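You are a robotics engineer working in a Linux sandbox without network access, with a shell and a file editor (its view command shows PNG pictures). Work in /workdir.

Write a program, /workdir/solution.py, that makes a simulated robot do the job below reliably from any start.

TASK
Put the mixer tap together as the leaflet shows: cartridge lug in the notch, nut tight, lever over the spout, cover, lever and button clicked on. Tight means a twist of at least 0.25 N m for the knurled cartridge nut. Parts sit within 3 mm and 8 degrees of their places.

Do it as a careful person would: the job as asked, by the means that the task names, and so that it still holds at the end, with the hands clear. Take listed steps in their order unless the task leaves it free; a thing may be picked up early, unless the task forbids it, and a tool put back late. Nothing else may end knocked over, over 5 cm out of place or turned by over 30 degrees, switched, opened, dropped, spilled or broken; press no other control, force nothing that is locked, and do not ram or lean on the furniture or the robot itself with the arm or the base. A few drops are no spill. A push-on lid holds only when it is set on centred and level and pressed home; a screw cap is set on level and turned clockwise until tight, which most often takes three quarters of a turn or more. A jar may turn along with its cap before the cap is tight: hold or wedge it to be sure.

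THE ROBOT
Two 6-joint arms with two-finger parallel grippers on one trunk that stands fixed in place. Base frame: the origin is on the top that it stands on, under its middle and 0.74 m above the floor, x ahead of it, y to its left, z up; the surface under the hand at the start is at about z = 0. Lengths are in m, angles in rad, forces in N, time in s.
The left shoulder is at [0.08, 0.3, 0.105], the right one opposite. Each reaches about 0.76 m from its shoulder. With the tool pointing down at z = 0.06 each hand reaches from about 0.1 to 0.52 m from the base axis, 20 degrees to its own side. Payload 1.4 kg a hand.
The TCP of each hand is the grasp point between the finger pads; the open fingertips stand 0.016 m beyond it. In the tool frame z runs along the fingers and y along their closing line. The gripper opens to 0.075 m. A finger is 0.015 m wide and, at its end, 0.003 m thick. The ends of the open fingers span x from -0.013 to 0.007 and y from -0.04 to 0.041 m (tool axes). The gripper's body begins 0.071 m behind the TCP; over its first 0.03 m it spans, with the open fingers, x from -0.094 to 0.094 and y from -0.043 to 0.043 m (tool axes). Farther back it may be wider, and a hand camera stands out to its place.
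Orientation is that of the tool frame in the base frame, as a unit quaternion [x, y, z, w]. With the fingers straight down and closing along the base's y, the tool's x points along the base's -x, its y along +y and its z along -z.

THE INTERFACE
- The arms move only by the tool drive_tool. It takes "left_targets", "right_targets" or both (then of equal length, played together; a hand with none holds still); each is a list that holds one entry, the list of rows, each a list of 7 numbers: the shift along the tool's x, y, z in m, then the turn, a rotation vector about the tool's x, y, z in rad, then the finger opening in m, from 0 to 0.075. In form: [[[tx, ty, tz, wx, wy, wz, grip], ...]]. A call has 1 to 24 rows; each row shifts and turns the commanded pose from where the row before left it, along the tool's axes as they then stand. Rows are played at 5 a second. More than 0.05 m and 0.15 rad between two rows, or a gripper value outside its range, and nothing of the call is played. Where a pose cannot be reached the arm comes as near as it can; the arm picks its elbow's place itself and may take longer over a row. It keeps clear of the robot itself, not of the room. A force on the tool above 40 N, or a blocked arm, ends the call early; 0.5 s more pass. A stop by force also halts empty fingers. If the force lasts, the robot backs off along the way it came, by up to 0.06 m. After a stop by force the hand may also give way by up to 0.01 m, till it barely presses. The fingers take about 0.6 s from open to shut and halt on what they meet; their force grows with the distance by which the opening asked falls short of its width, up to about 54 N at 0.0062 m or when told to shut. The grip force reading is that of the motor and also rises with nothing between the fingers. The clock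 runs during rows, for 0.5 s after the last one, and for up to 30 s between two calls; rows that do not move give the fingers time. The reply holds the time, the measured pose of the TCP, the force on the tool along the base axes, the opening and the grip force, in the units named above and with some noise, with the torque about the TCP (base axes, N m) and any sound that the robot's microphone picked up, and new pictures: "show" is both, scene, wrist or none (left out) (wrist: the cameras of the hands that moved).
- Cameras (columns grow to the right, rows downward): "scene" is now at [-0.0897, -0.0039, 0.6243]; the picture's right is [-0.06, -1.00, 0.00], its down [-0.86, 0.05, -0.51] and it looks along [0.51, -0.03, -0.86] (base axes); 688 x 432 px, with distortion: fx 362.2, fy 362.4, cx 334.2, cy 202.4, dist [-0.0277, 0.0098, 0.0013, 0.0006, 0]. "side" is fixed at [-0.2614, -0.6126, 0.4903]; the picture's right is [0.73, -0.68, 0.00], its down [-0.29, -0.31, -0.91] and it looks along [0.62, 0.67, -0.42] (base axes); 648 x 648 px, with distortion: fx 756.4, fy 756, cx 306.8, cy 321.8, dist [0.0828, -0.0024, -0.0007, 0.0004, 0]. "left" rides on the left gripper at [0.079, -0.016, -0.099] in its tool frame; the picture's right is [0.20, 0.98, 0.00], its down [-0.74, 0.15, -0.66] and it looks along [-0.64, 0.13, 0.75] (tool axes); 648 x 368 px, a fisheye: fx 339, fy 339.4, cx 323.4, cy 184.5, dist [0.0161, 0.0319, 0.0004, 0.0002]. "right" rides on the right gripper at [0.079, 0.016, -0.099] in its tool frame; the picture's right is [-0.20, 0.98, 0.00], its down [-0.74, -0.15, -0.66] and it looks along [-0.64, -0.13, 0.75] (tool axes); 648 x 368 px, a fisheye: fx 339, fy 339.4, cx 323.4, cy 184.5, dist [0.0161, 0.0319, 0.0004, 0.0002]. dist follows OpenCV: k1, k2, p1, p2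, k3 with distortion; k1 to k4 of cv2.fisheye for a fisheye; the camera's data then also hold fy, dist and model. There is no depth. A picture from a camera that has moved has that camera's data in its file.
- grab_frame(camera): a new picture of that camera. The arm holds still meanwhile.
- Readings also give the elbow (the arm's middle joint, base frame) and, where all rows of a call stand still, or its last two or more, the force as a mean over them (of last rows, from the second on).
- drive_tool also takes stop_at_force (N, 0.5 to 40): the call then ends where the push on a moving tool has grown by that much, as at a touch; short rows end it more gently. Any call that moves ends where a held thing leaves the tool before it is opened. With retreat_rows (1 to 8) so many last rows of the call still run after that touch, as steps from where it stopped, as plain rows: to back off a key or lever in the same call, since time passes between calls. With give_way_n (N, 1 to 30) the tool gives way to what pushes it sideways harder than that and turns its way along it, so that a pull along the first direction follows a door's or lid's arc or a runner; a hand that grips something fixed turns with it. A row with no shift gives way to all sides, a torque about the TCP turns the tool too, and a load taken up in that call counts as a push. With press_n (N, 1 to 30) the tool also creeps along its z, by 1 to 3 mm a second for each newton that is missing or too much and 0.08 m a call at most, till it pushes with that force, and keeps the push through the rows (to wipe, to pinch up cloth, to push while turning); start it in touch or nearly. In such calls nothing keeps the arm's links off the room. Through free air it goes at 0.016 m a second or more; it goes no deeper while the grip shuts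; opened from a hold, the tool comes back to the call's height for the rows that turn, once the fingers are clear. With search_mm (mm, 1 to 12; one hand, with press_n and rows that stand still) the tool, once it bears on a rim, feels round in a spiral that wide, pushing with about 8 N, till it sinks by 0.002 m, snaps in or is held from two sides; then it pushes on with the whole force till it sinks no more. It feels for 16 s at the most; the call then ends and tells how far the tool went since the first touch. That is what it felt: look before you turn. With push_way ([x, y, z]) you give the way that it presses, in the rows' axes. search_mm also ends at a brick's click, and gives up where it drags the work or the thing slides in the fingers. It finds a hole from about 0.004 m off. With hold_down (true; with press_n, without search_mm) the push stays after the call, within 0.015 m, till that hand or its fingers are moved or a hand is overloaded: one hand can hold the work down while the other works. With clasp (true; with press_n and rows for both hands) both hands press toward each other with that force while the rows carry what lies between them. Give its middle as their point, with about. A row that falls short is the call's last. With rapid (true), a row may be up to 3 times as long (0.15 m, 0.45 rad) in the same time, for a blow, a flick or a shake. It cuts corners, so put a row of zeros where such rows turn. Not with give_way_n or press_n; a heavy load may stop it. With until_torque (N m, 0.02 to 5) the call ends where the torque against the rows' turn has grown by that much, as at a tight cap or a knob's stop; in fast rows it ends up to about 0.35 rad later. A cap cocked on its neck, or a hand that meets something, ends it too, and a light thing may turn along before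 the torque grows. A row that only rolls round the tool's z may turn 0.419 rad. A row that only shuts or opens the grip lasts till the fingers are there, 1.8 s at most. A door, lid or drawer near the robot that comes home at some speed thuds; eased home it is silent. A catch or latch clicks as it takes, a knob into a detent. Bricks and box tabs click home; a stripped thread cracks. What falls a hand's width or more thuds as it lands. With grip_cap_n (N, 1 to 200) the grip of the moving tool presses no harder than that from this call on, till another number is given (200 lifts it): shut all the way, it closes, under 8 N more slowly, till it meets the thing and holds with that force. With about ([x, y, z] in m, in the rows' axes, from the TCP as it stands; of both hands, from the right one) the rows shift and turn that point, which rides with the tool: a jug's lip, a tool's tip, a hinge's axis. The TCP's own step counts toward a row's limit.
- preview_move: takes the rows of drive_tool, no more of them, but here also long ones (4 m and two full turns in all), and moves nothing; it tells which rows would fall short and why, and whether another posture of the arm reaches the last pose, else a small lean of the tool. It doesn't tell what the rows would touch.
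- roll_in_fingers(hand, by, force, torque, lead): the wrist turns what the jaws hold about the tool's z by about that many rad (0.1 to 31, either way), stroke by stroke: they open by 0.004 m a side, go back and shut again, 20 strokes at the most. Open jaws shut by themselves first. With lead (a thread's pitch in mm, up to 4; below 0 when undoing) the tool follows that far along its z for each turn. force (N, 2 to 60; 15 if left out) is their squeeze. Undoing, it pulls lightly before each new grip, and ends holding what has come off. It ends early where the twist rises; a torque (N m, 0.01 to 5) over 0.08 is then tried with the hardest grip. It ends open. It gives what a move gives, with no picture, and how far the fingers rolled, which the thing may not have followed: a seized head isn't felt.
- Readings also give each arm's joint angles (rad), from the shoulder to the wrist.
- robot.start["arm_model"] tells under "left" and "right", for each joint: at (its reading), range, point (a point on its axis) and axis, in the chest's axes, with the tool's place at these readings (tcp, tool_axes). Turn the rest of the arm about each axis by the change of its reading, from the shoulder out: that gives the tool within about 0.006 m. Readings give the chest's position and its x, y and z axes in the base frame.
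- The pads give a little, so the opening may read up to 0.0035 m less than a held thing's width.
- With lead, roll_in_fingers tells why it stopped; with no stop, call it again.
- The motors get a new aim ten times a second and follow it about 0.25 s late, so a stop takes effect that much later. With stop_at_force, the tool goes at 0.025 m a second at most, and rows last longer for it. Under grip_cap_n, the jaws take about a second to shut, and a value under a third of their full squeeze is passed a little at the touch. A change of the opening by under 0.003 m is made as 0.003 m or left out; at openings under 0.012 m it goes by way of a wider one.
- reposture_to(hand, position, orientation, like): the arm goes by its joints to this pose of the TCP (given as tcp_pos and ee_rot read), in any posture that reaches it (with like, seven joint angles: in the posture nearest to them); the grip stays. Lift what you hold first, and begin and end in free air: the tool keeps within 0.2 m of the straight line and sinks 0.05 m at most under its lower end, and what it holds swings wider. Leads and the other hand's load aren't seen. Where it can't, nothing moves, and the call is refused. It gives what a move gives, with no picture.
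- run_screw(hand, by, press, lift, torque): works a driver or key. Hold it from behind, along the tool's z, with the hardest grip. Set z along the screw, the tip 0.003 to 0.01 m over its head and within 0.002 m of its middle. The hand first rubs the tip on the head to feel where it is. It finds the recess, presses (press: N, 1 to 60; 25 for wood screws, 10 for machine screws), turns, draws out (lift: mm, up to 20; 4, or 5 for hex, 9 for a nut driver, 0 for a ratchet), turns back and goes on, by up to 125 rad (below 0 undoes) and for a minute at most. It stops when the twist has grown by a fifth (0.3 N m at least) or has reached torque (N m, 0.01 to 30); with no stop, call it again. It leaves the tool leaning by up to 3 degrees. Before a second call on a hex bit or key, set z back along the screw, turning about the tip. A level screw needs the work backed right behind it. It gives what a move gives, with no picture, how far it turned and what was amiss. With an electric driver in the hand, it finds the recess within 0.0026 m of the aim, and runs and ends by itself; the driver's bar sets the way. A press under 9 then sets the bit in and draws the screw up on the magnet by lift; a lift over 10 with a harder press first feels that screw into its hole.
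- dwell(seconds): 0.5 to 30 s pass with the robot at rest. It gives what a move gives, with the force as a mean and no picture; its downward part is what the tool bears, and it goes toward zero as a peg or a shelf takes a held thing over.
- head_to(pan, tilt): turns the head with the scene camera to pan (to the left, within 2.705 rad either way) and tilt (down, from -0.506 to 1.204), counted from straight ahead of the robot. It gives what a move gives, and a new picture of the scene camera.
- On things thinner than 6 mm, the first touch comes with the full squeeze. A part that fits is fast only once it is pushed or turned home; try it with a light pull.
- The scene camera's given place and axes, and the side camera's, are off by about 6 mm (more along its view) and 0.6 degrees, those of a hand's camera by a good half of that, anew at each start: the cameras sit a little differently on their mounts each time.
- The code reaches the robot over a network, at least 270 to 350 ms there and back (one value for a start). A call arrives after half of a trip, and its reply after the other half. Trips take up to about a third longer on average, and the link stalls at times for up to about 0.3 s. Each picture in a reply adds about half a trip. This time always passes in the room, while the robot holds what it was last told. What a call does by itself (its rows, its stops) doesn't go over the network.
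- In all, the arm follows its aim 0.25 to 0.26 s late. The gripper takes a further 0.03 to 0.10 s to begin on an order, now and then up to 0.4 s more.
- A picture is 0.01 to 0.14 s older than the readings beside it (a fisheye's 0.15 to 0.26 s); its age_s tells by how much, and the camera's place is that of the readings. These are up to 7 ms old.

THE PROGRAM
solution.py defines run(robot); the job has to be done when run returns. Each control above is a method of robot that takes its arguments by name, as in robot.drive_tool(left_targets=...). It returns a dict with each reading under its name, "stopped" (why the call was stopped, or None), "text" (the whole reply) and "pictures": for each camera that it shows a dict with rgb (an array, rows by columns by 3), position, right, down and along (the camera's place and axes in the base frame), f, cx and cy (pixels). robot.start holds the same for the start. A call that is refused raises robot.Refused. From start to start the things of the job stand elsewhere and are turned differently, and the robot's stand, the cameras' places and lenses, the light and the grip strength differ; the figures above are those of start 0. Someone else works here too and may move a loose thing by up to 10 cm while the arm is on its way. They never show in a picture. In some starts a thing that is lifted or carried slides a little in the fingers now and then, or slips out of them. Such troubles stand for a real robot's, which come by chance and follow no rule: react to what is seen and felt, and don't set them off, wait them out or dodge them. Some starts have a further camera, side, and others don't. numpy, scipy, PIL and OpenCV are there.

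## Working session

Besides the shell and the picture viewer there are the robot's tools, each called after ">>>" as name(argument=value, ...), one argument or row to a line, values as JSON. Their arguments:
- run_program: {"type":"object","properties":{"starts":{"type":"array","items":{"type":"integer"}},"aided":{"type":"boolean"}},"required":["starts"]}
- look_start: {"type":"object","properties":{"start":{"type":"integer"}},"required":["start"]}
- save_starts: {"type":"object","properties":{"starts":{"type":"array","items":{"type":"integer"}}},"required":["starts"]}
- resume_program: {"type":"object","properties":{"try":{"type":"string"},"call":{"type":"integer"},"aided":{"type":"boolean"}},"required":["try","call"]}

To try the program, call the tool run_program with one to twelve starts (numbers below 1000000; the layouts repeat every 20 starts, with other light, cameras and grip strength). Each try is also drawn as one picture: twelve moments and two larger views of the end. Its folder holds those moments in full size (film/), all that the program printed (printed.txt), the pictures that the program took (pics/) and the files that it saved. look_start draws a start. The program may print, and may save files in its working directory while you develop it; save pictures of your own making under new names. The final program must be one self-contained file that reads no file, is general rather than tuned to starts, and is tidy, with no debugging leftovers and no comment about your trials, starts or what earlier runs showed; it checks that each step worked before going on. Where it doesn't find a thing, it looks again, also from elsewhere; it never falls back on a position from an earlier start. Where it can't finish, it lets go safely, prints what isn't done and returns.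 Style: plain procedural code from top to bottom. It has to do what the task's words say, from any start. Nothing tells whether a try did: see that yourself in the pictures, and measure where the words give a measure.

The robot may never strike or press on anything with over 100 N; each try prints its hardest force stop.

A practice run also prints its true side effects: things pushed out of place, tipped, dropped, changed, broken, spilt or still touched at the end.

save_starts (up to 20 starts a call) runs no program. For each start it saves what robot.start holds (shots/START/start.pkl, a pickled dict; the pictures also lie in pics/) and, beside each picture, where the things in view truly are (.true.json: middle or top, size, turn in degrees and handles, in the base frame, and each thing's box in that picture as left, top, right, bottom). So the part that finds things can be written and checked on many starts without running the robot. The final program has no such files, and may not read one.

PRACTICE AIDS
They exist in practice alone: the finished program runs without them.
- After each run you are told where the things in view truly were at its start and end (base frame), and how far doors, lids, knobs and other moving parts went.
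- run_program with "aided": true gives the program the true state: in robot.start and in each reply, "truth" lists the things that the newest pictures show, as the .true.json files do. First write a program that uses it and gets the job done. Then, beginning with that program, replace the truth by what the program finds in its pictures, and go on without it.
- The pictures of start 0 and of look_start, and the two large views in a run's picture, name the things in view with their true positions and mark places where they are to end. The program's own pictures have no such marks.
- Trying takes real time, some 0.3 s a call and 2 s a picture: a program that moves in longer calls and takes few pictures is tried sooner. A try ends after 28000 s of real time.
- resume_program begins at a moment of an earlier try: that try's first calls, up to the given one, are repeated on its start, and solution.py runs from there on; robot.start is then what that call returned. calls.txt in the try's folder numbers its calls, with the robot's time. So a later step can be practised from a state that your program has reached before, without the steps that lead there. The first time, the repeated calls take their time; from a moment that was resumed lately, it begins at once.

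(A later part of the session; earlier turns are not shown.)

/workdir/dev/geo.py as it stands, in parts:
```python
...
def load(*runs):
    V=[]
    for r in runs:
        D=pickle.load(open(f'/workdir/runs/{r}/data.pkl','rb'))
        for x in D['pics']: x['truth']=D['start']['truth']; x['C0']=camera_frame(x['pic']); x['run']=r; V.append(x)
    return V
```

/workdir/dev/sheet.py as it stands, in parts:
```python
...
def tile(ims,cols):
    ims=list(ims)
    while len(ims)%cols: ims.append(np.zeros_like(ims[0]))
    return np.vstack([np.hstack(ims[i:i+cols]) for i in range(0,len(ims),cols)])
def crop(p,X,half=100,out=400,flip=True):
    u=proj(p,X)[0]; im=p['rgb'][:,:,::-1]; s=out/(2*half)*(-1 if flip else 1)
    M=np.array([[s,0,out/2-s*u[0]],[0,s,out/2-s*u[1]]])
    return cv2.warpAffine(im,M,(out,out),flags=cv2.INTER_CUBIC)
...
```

View /workdir/runs/041_start148/film.png

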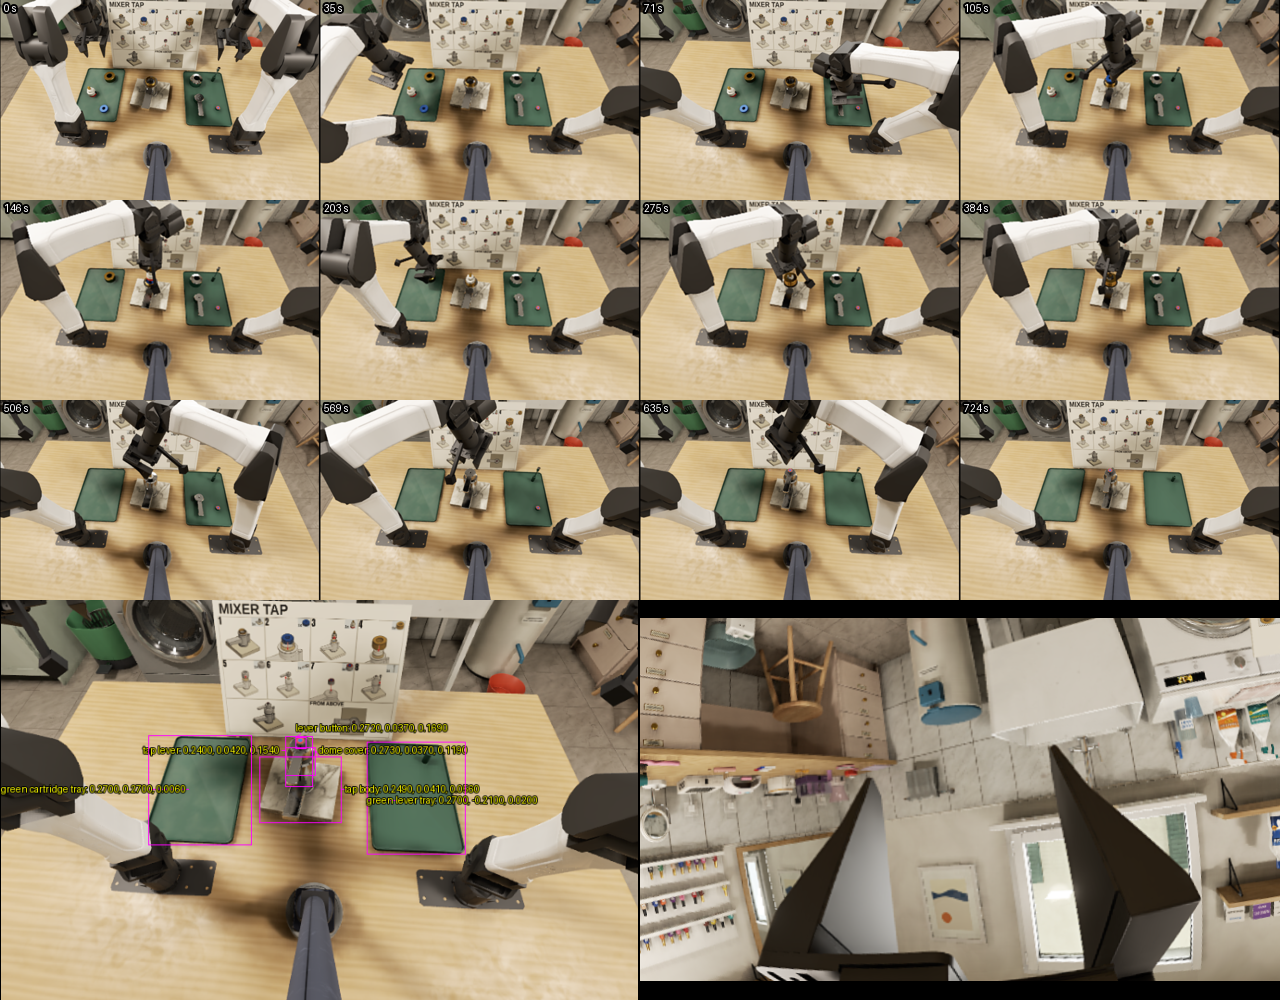

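```bash
cd /workdir && for d in runs/041_start*; do echo "$d: $(grep -v -E 'drive_tool$|grab_frame$' $d/calls.txt | tr '\n' ';')"; done; ls runs/041_start148/pics | tail -8; ls runs/041_start148/pics | wc -l; cat dev/sheet.py
```

```text
runs/041_start147: 175 318.6 s reposture_to;
runs/041_start148: 
runs/041_start149: 176 330.8 s reposture_to;
runs/041_start150: 
runs/041_start151: 
runs/041_start152: 157 293.8 s reposture_to;
runs/041_start153: 184 318.2 s reposture_to;
runs/041_start154: 165 307.4 s reposture_to;
runs/041_start155: 122 234.0 s dwell;124 235.7 s reposture_to;226 410.6 s reposture_to;
runs/041_start156: 4 10.2 s head_to;181 350.7 s reposture_to;
runs/041_start157: 165 302.5 s reposture_to;
runs/041_start158: 68 160.6 s dwell;70 162.5 s reposture_to;
425_left.json
425_left.png
448_left.json
448_left.png
452_right.json
452_right.png
454_right.json
454_right.png
154
import cv2,numpy as np,pickle,sys
def proj(p,X):
    X=np.atleast_2d(X)-p['position']; c=np.c_[X@p['right'],X@p['down'],X@p['along']]
    k=p['dist']; r=np.hypot(c[:,0],c[:,1])
    if p['model']=='fisheye':
        t=np.arctan2(r,c[:,2]); s=t*(1+k[0]*t**2+k[1]*t**4+k[2]*t**6+k[3]*t**8)/r
    else:
        r2=(r/c[:,2])**2; s=(1+k[0]*r2+k[1]*r2**2)/c[:,2]
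    return np.c_[p['cx']+p['f']*s*c[:,0],p['cy']+p['fy']*s*c[:,1]]
def tile(ims,cols):
    ims=list(ims)
    while len(ims)%cols: ims.append(np.zeros_like(ims[0]))
    return np.vstack([np.hstack(ims[i:i+cols]) for i in range(0,len(ims),cols)])
def crop(p,X,half=100,out=400,flip=True):
    u=proj(p,X)[0]; im=p['rgb'][:,:,::-1]; s=out/(2*half)*(-1 if flip else 1)
    M=np.array([[s,0,out/2-s*u[0]],[0,s,out/2-s*u[1]]])
    return cv2.warpAffine(im,M,(out,out),flags=cv2.INTER_CUBIC)
if __name__=='__main__':
    D=pickle.load(open(sys.argv[1]+'/data.pkl','rb')); T={t['name']:t for t in D['start']['truth']}
    ims=[]
    for i,x in enumerate(D['pics']):
        if len(sys.argv)>2 and not any(a in x['tag'] for a in sys.argv[2].split(',')): continue
        X=np.array(T[x['tag']]['centre'])
        if x['tag']=='tap body':
            a=np.radians(T['tap body']['yaw']-90); X=X-0.03*np.array([np.cos(a),np.sin(a),0]); X[2]=0.09
        im=crop(x['pic'],X,int(sys.argv[3]) if len(sys.argv)>3 else 100)
        cv2.putText(im,str(i),(5,20),0,0.7,(0,255,255),2); cv2.circle(im,(200,200),2,(255,0,255),-1); ims.append(im)
    cv2.imwrite('/workdir/pics/m.png',tile(ims,4))
```

```bash
cd /workdir && cat runs/041_start158/pics/$(ls runs/041_start158/pics | grep json | sed -n 20p) | head -c 900; echo; ls runs/041_start158/pics | grep png | tr '\n' ' ' | head -c 900; echo; sed -n 55,100p runs/041_start158/calls.txt | awk '{printf "%s:%s:%s ", $1,$2,substr($4,1,2)}'; echo; ls runs/041_start155/pics | grep png | tr '\n' ' ' | head -c 900; echo;  sed -n 105,160p runs/041_start155/calls.txt | awk '{printf "%s:%s:%s ", $1,$2,substr($4,1,2)}'
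```

```text
{"position": [0.1782, 0.1173, 0.1129], "right": [-0.8698, 0.4718, -0.1443], "down": [0.0123, 0.3131, 0.9496], "along": [0.4932, 0.8243, -0.2782], "f": 339.0, "cx": 323.4, "cy": 184.5, "fy": 339.4, "dist": [0.0161, 0.0319, 0.0004, 0.0002], "model": "fisheye", "age_s": 0.205}
000_left.png 000_right.png 000_scene.png 000_side.png 001_scene.png 007_left.png 011_left.png 014_left.png 020_right.png 024_right.png 027_right.png 028_scene.png 034_left.png 036_left.png 043_left.png 046_left.png 050_left.png 068_left.png 069_scene.png 071_left.png 076_left.png 078_left.png 085_left.png 088_scene.png 093_left.png 097_left.png 099_left.png 111_left.png 114_left.png 122_left.png 127_scene.png 131_right.png 134_right.png 145_right.png 149_right.png 160_right.png 165_scene.png 167_right.png 170_right.png 173_right.png 180_right.png 182_right.png 188_right.png 216_right.png 217_scene.png 221_left.png 223_left.png 229_left.png 231_left.png 235_left.png 242_left.png 257_left.png 258_scene.png 261_right.png 263_right.png 266_right.png 275_right.png 283_right.png 291_right.png 300_right.png 310_right.png 316_right.png 341_right.png 342_scene.png 345_right.png 347_right.png 354_
55:133.7:gr 56:140.2:dr 57:142.6:dr 58:143.0:gr 59:145.7:dr 60:146.0:gr 61:147.5:dr 62:148.8:dr 63:150.0:dr 64:152.6:dr 65:154.7:dr 66:155.0:gr 67:158.3:dr 68:160.6:dw 69:161.0:gr 70:162.5:re 71:168.3:dr 72:171.9:dr 73:172.3:gr 74:189.8:dr 75:191.0:dr 76:191.4:gr 77:194.2:dr 78:194.6:gr 79:196.1:dr 80:197.4:dr 81:198.6:dr 82:199.9:dr 83:201.1:dr 84:202.4:dr 85:203.6:dr 86:204.8:dr 87:207.2:dr 88:209.3:dr 89:209.7:gr 90:230.6:dr 91:231.0:gr 92:232.6:dr 93:233.8:dr 94:236.1:dr 95:237.3:dr 96:238.6:dr 97:240.2:dr 98:242.3:dr 99:242.7:gr 100:244.2:dr 
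000_left.png 000_right.png 000_scene.png 000_side.png 001_scene.png 005_left.png 010_left.png 013_left.png 019_right.png 024_right.png 027_right.png 028_scene.png 032_left.png 035_left.png 040_left.png 042_left.png 049_left.png 068_left.png 069_scene.png 071_left.png 075_left.png 077_left.png 083_left.png 086_left.png 090_left.png 131_left.png 132_scene.png 134_left.png 136_left.png 145_left.png 149_scene.png 152_left.png 154_left.png 157_left.png 162_left.png 164_left.png 171_left.png 186_left.png 213_left.png 214_scene.png 217_right.png 219_right.png 228_right.png 237_right.png 247_right.png 256_right.png 264_right.png 293_right.png 324_right.png 351_right.png 352_scene.png 354_right.png 356_right.png 362_right.png 364_right.png 370_right.png 376_right.png 416_right.png 417_scene.png 421_left.png 423_left.png 432_left.png 434_left.png 441_left.png 469_left.png 470_scene.png 473_right.p
105:204.8:dr 106:206.8:dr 107:207.1:gr 108:207.6:gr 109:213.9:dr 110:214.2:gr 111:216.9:dr 112:217.2:gr 113:218.8:dr 114:220.0:dr 115:221.2:dr 116:222.4:dr 117:223.6:dr 118:226.1:dr 119:228.1:dr 120:228.4:gr 121:231.7:dr 122:234.0:dw 123:234.2:gr 124:235.7:re 125:239.9:dr 126:240.2:gr 127:244.9:dr 128:245.2:gr 129:247.9:dr 130:248.2:gr 131:249.7:dr 132:250.8:dr 133:253.4:dr 134:255.4:dr 135:255.7:gr 136:259.3:dr 137:259.5:gr 138:261.4:dr 139:262.6:dr 140:263.8:dr 141:265.0:dr 142:266.2:dr 143:266.5:gr 144:268.0:dr 145:269.2:dr 146:270.3:dr 147:271.5:dr 148:272.7:dr 149:273.9:dr 150:275.1:dr 151:276.3:dr 152:277.4:dr 153:278.6:dr 154:281.2:dr 155:282.4:dr 156:283.6:dr 157:283.9:gr 158:285.5:dr 159:286.6:dr 160:287.8:dr 
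```

```bash
cd /workdir && python3 - <<'EOF'
import cv2,numpy as np,sys,glob,json
sys.path.insert(0,'dev')
from sheet import tile,crop
def lab(f,t):
    im=cv2.imread(f); 
    if 'scene' not in f: im=im[::-1,::-1].copy()
    im=cv2.resize(im,(480,280)); cv2.putText(im,t,(5,20),0,0.6,(0,255,255),2); return im
ims=[lab(f'runs/041_start158/pics/{n}.png','158 '+n) for n in('078_left','085_left','088_scene','093_left','097_left','099_left')]
ims+=[lab(f'runs/041_start155/pics/{n}.png','155 '+n) for n in('136_left','145_left','149_scene','152_left','154_left','157_left')]
cv2.imwrite('pics/m.png',tile(ims,3))
# last views of the tap in each try
tap={147:(.409,-.153),148:(.273,.037),149:(.246,-.047),150:(.368,-.043),151:(.284,.003),152:(.281,-.039),153:(.392,.007),154:(.278,-.039),155:(.324,-.034),156:(.283,-.143),157:(.339,-.037),158:(.263,-.007)}
ims=[]
for s,xy in tap.items():
    fs=sorted(f for f in glob.glob(f'runs/041_start{s}/pics/*.png') if 'scene' not in f and 'side' not in f)
    f=fs[-1]; p=json.load(open(f[:-3]+'json')); p={k:np.array(v) if isinstance(v,list) else v for k,v in p.items()}; p['rgb']=cv2.imread(f)[:,:,::-1]
    im=crop(p,np.array([*xy,0.125]),170,380); cv2.putText(im,str(s),(5,20),0,0.7,(0,255,255),2); ims.append(im)
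cv2.imwrite('pics/ends.png',tile(ims,4))
EOF
```

```text
(no output)
```

View /workdir/pics/m.png

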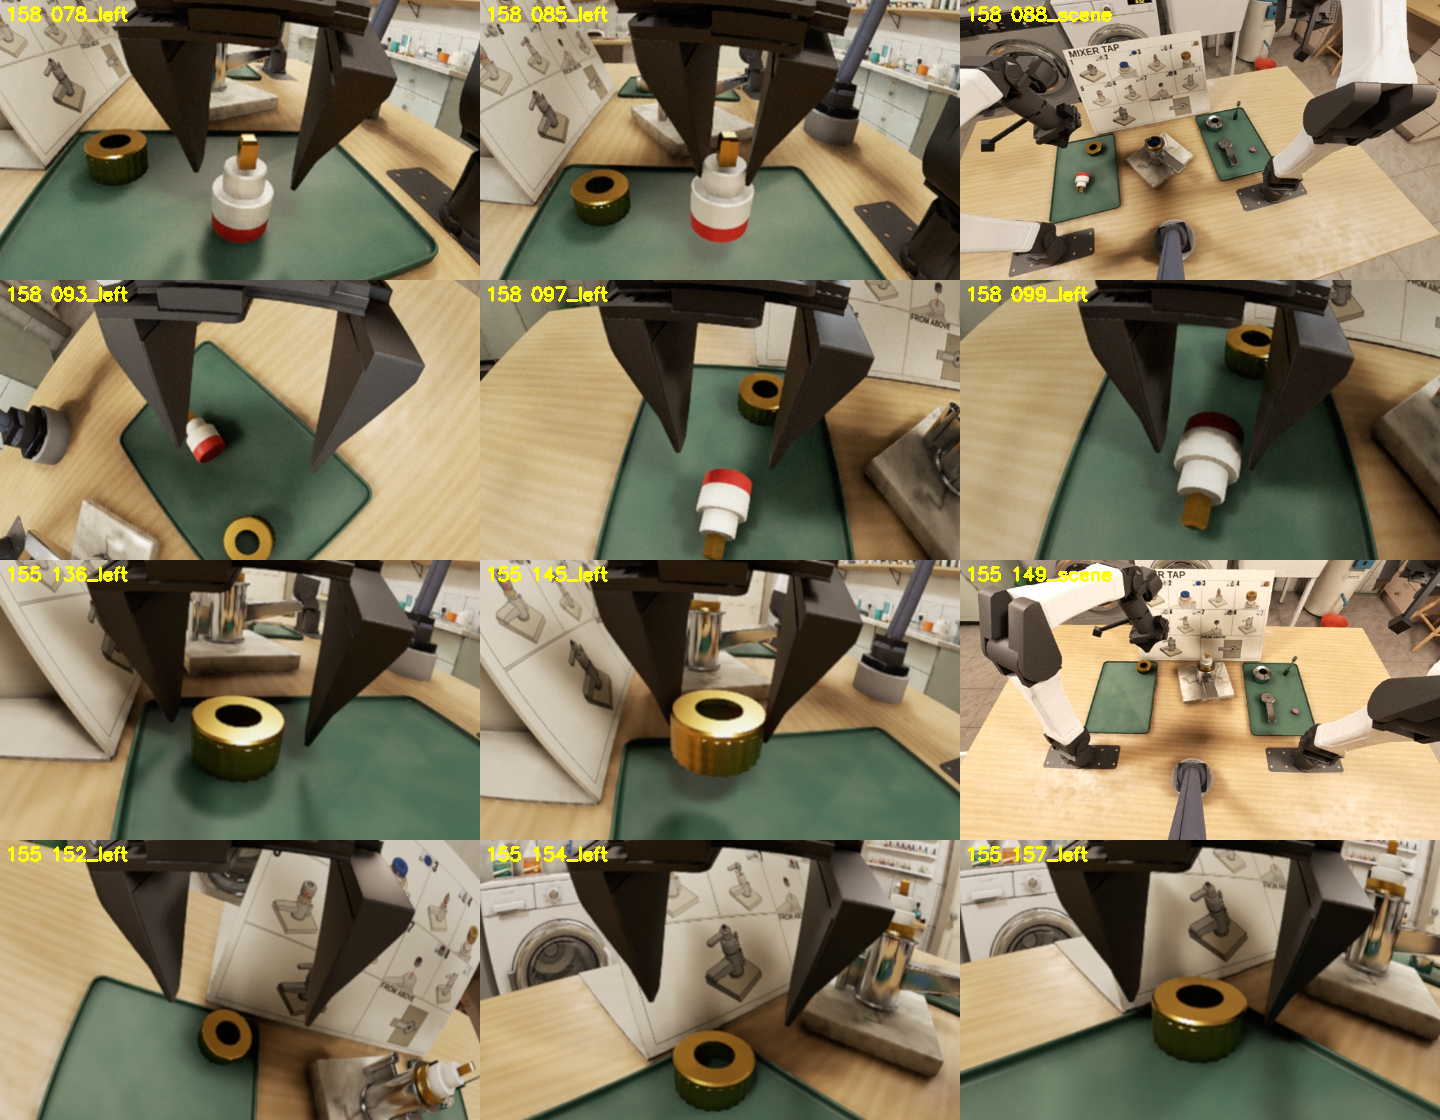

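View /workdir/pics/ends.png

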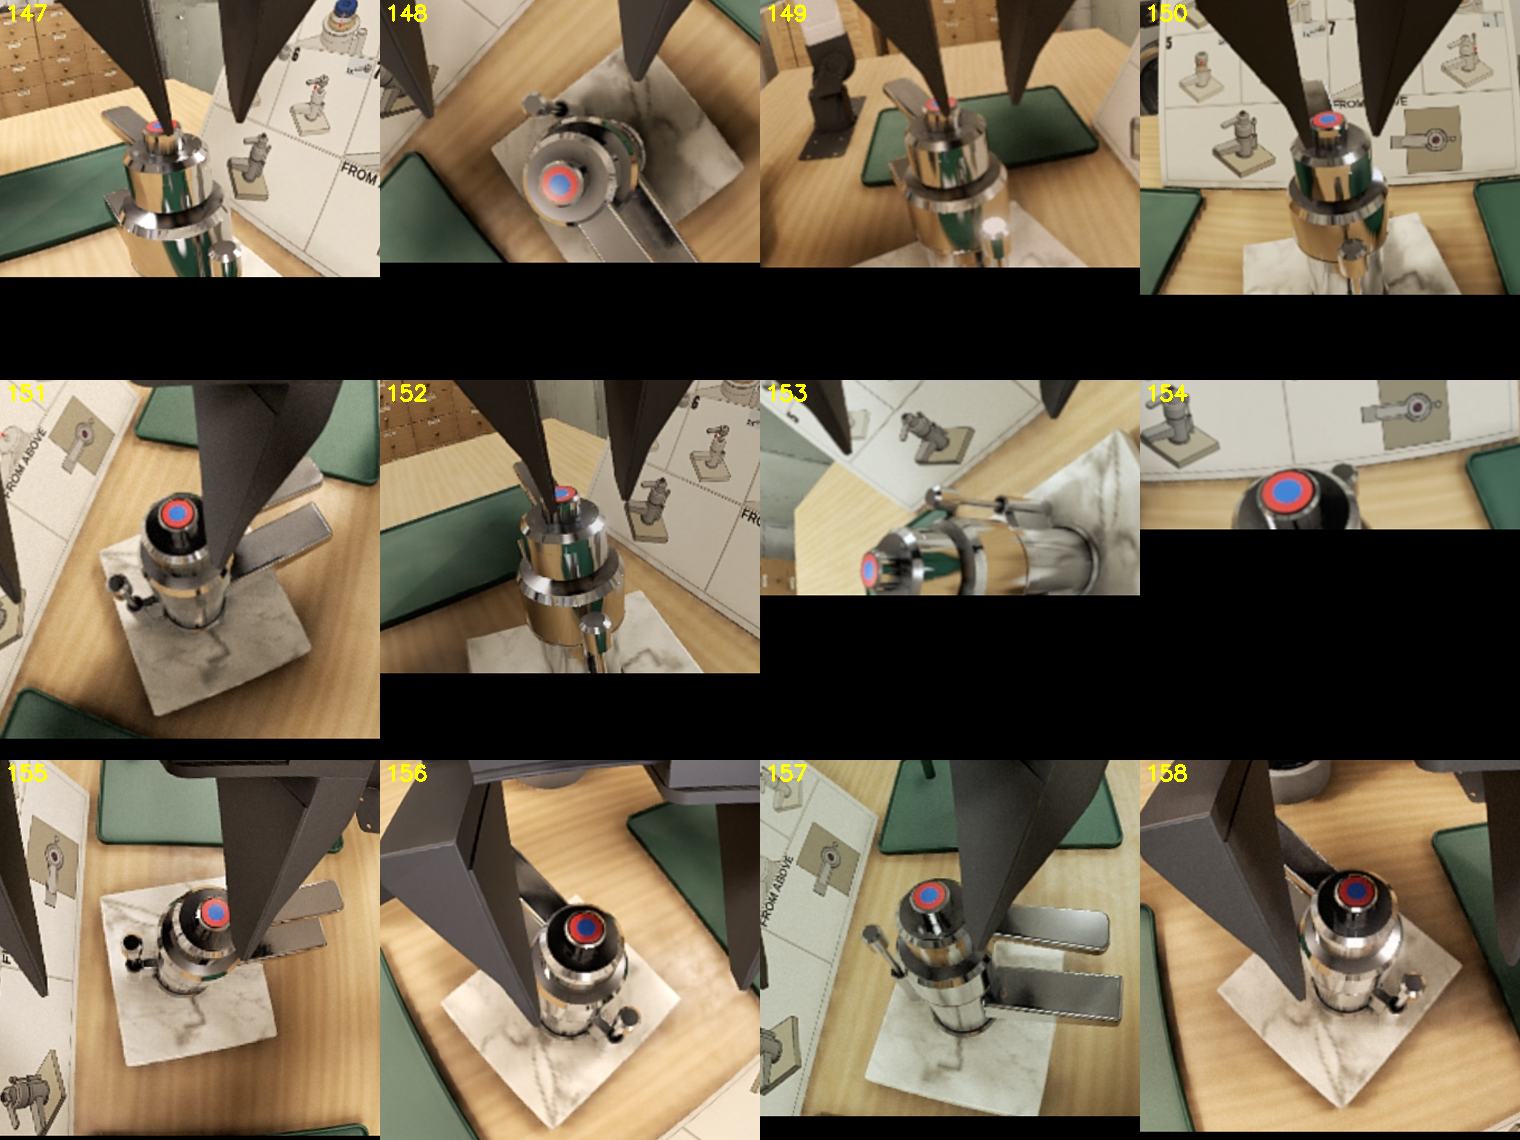

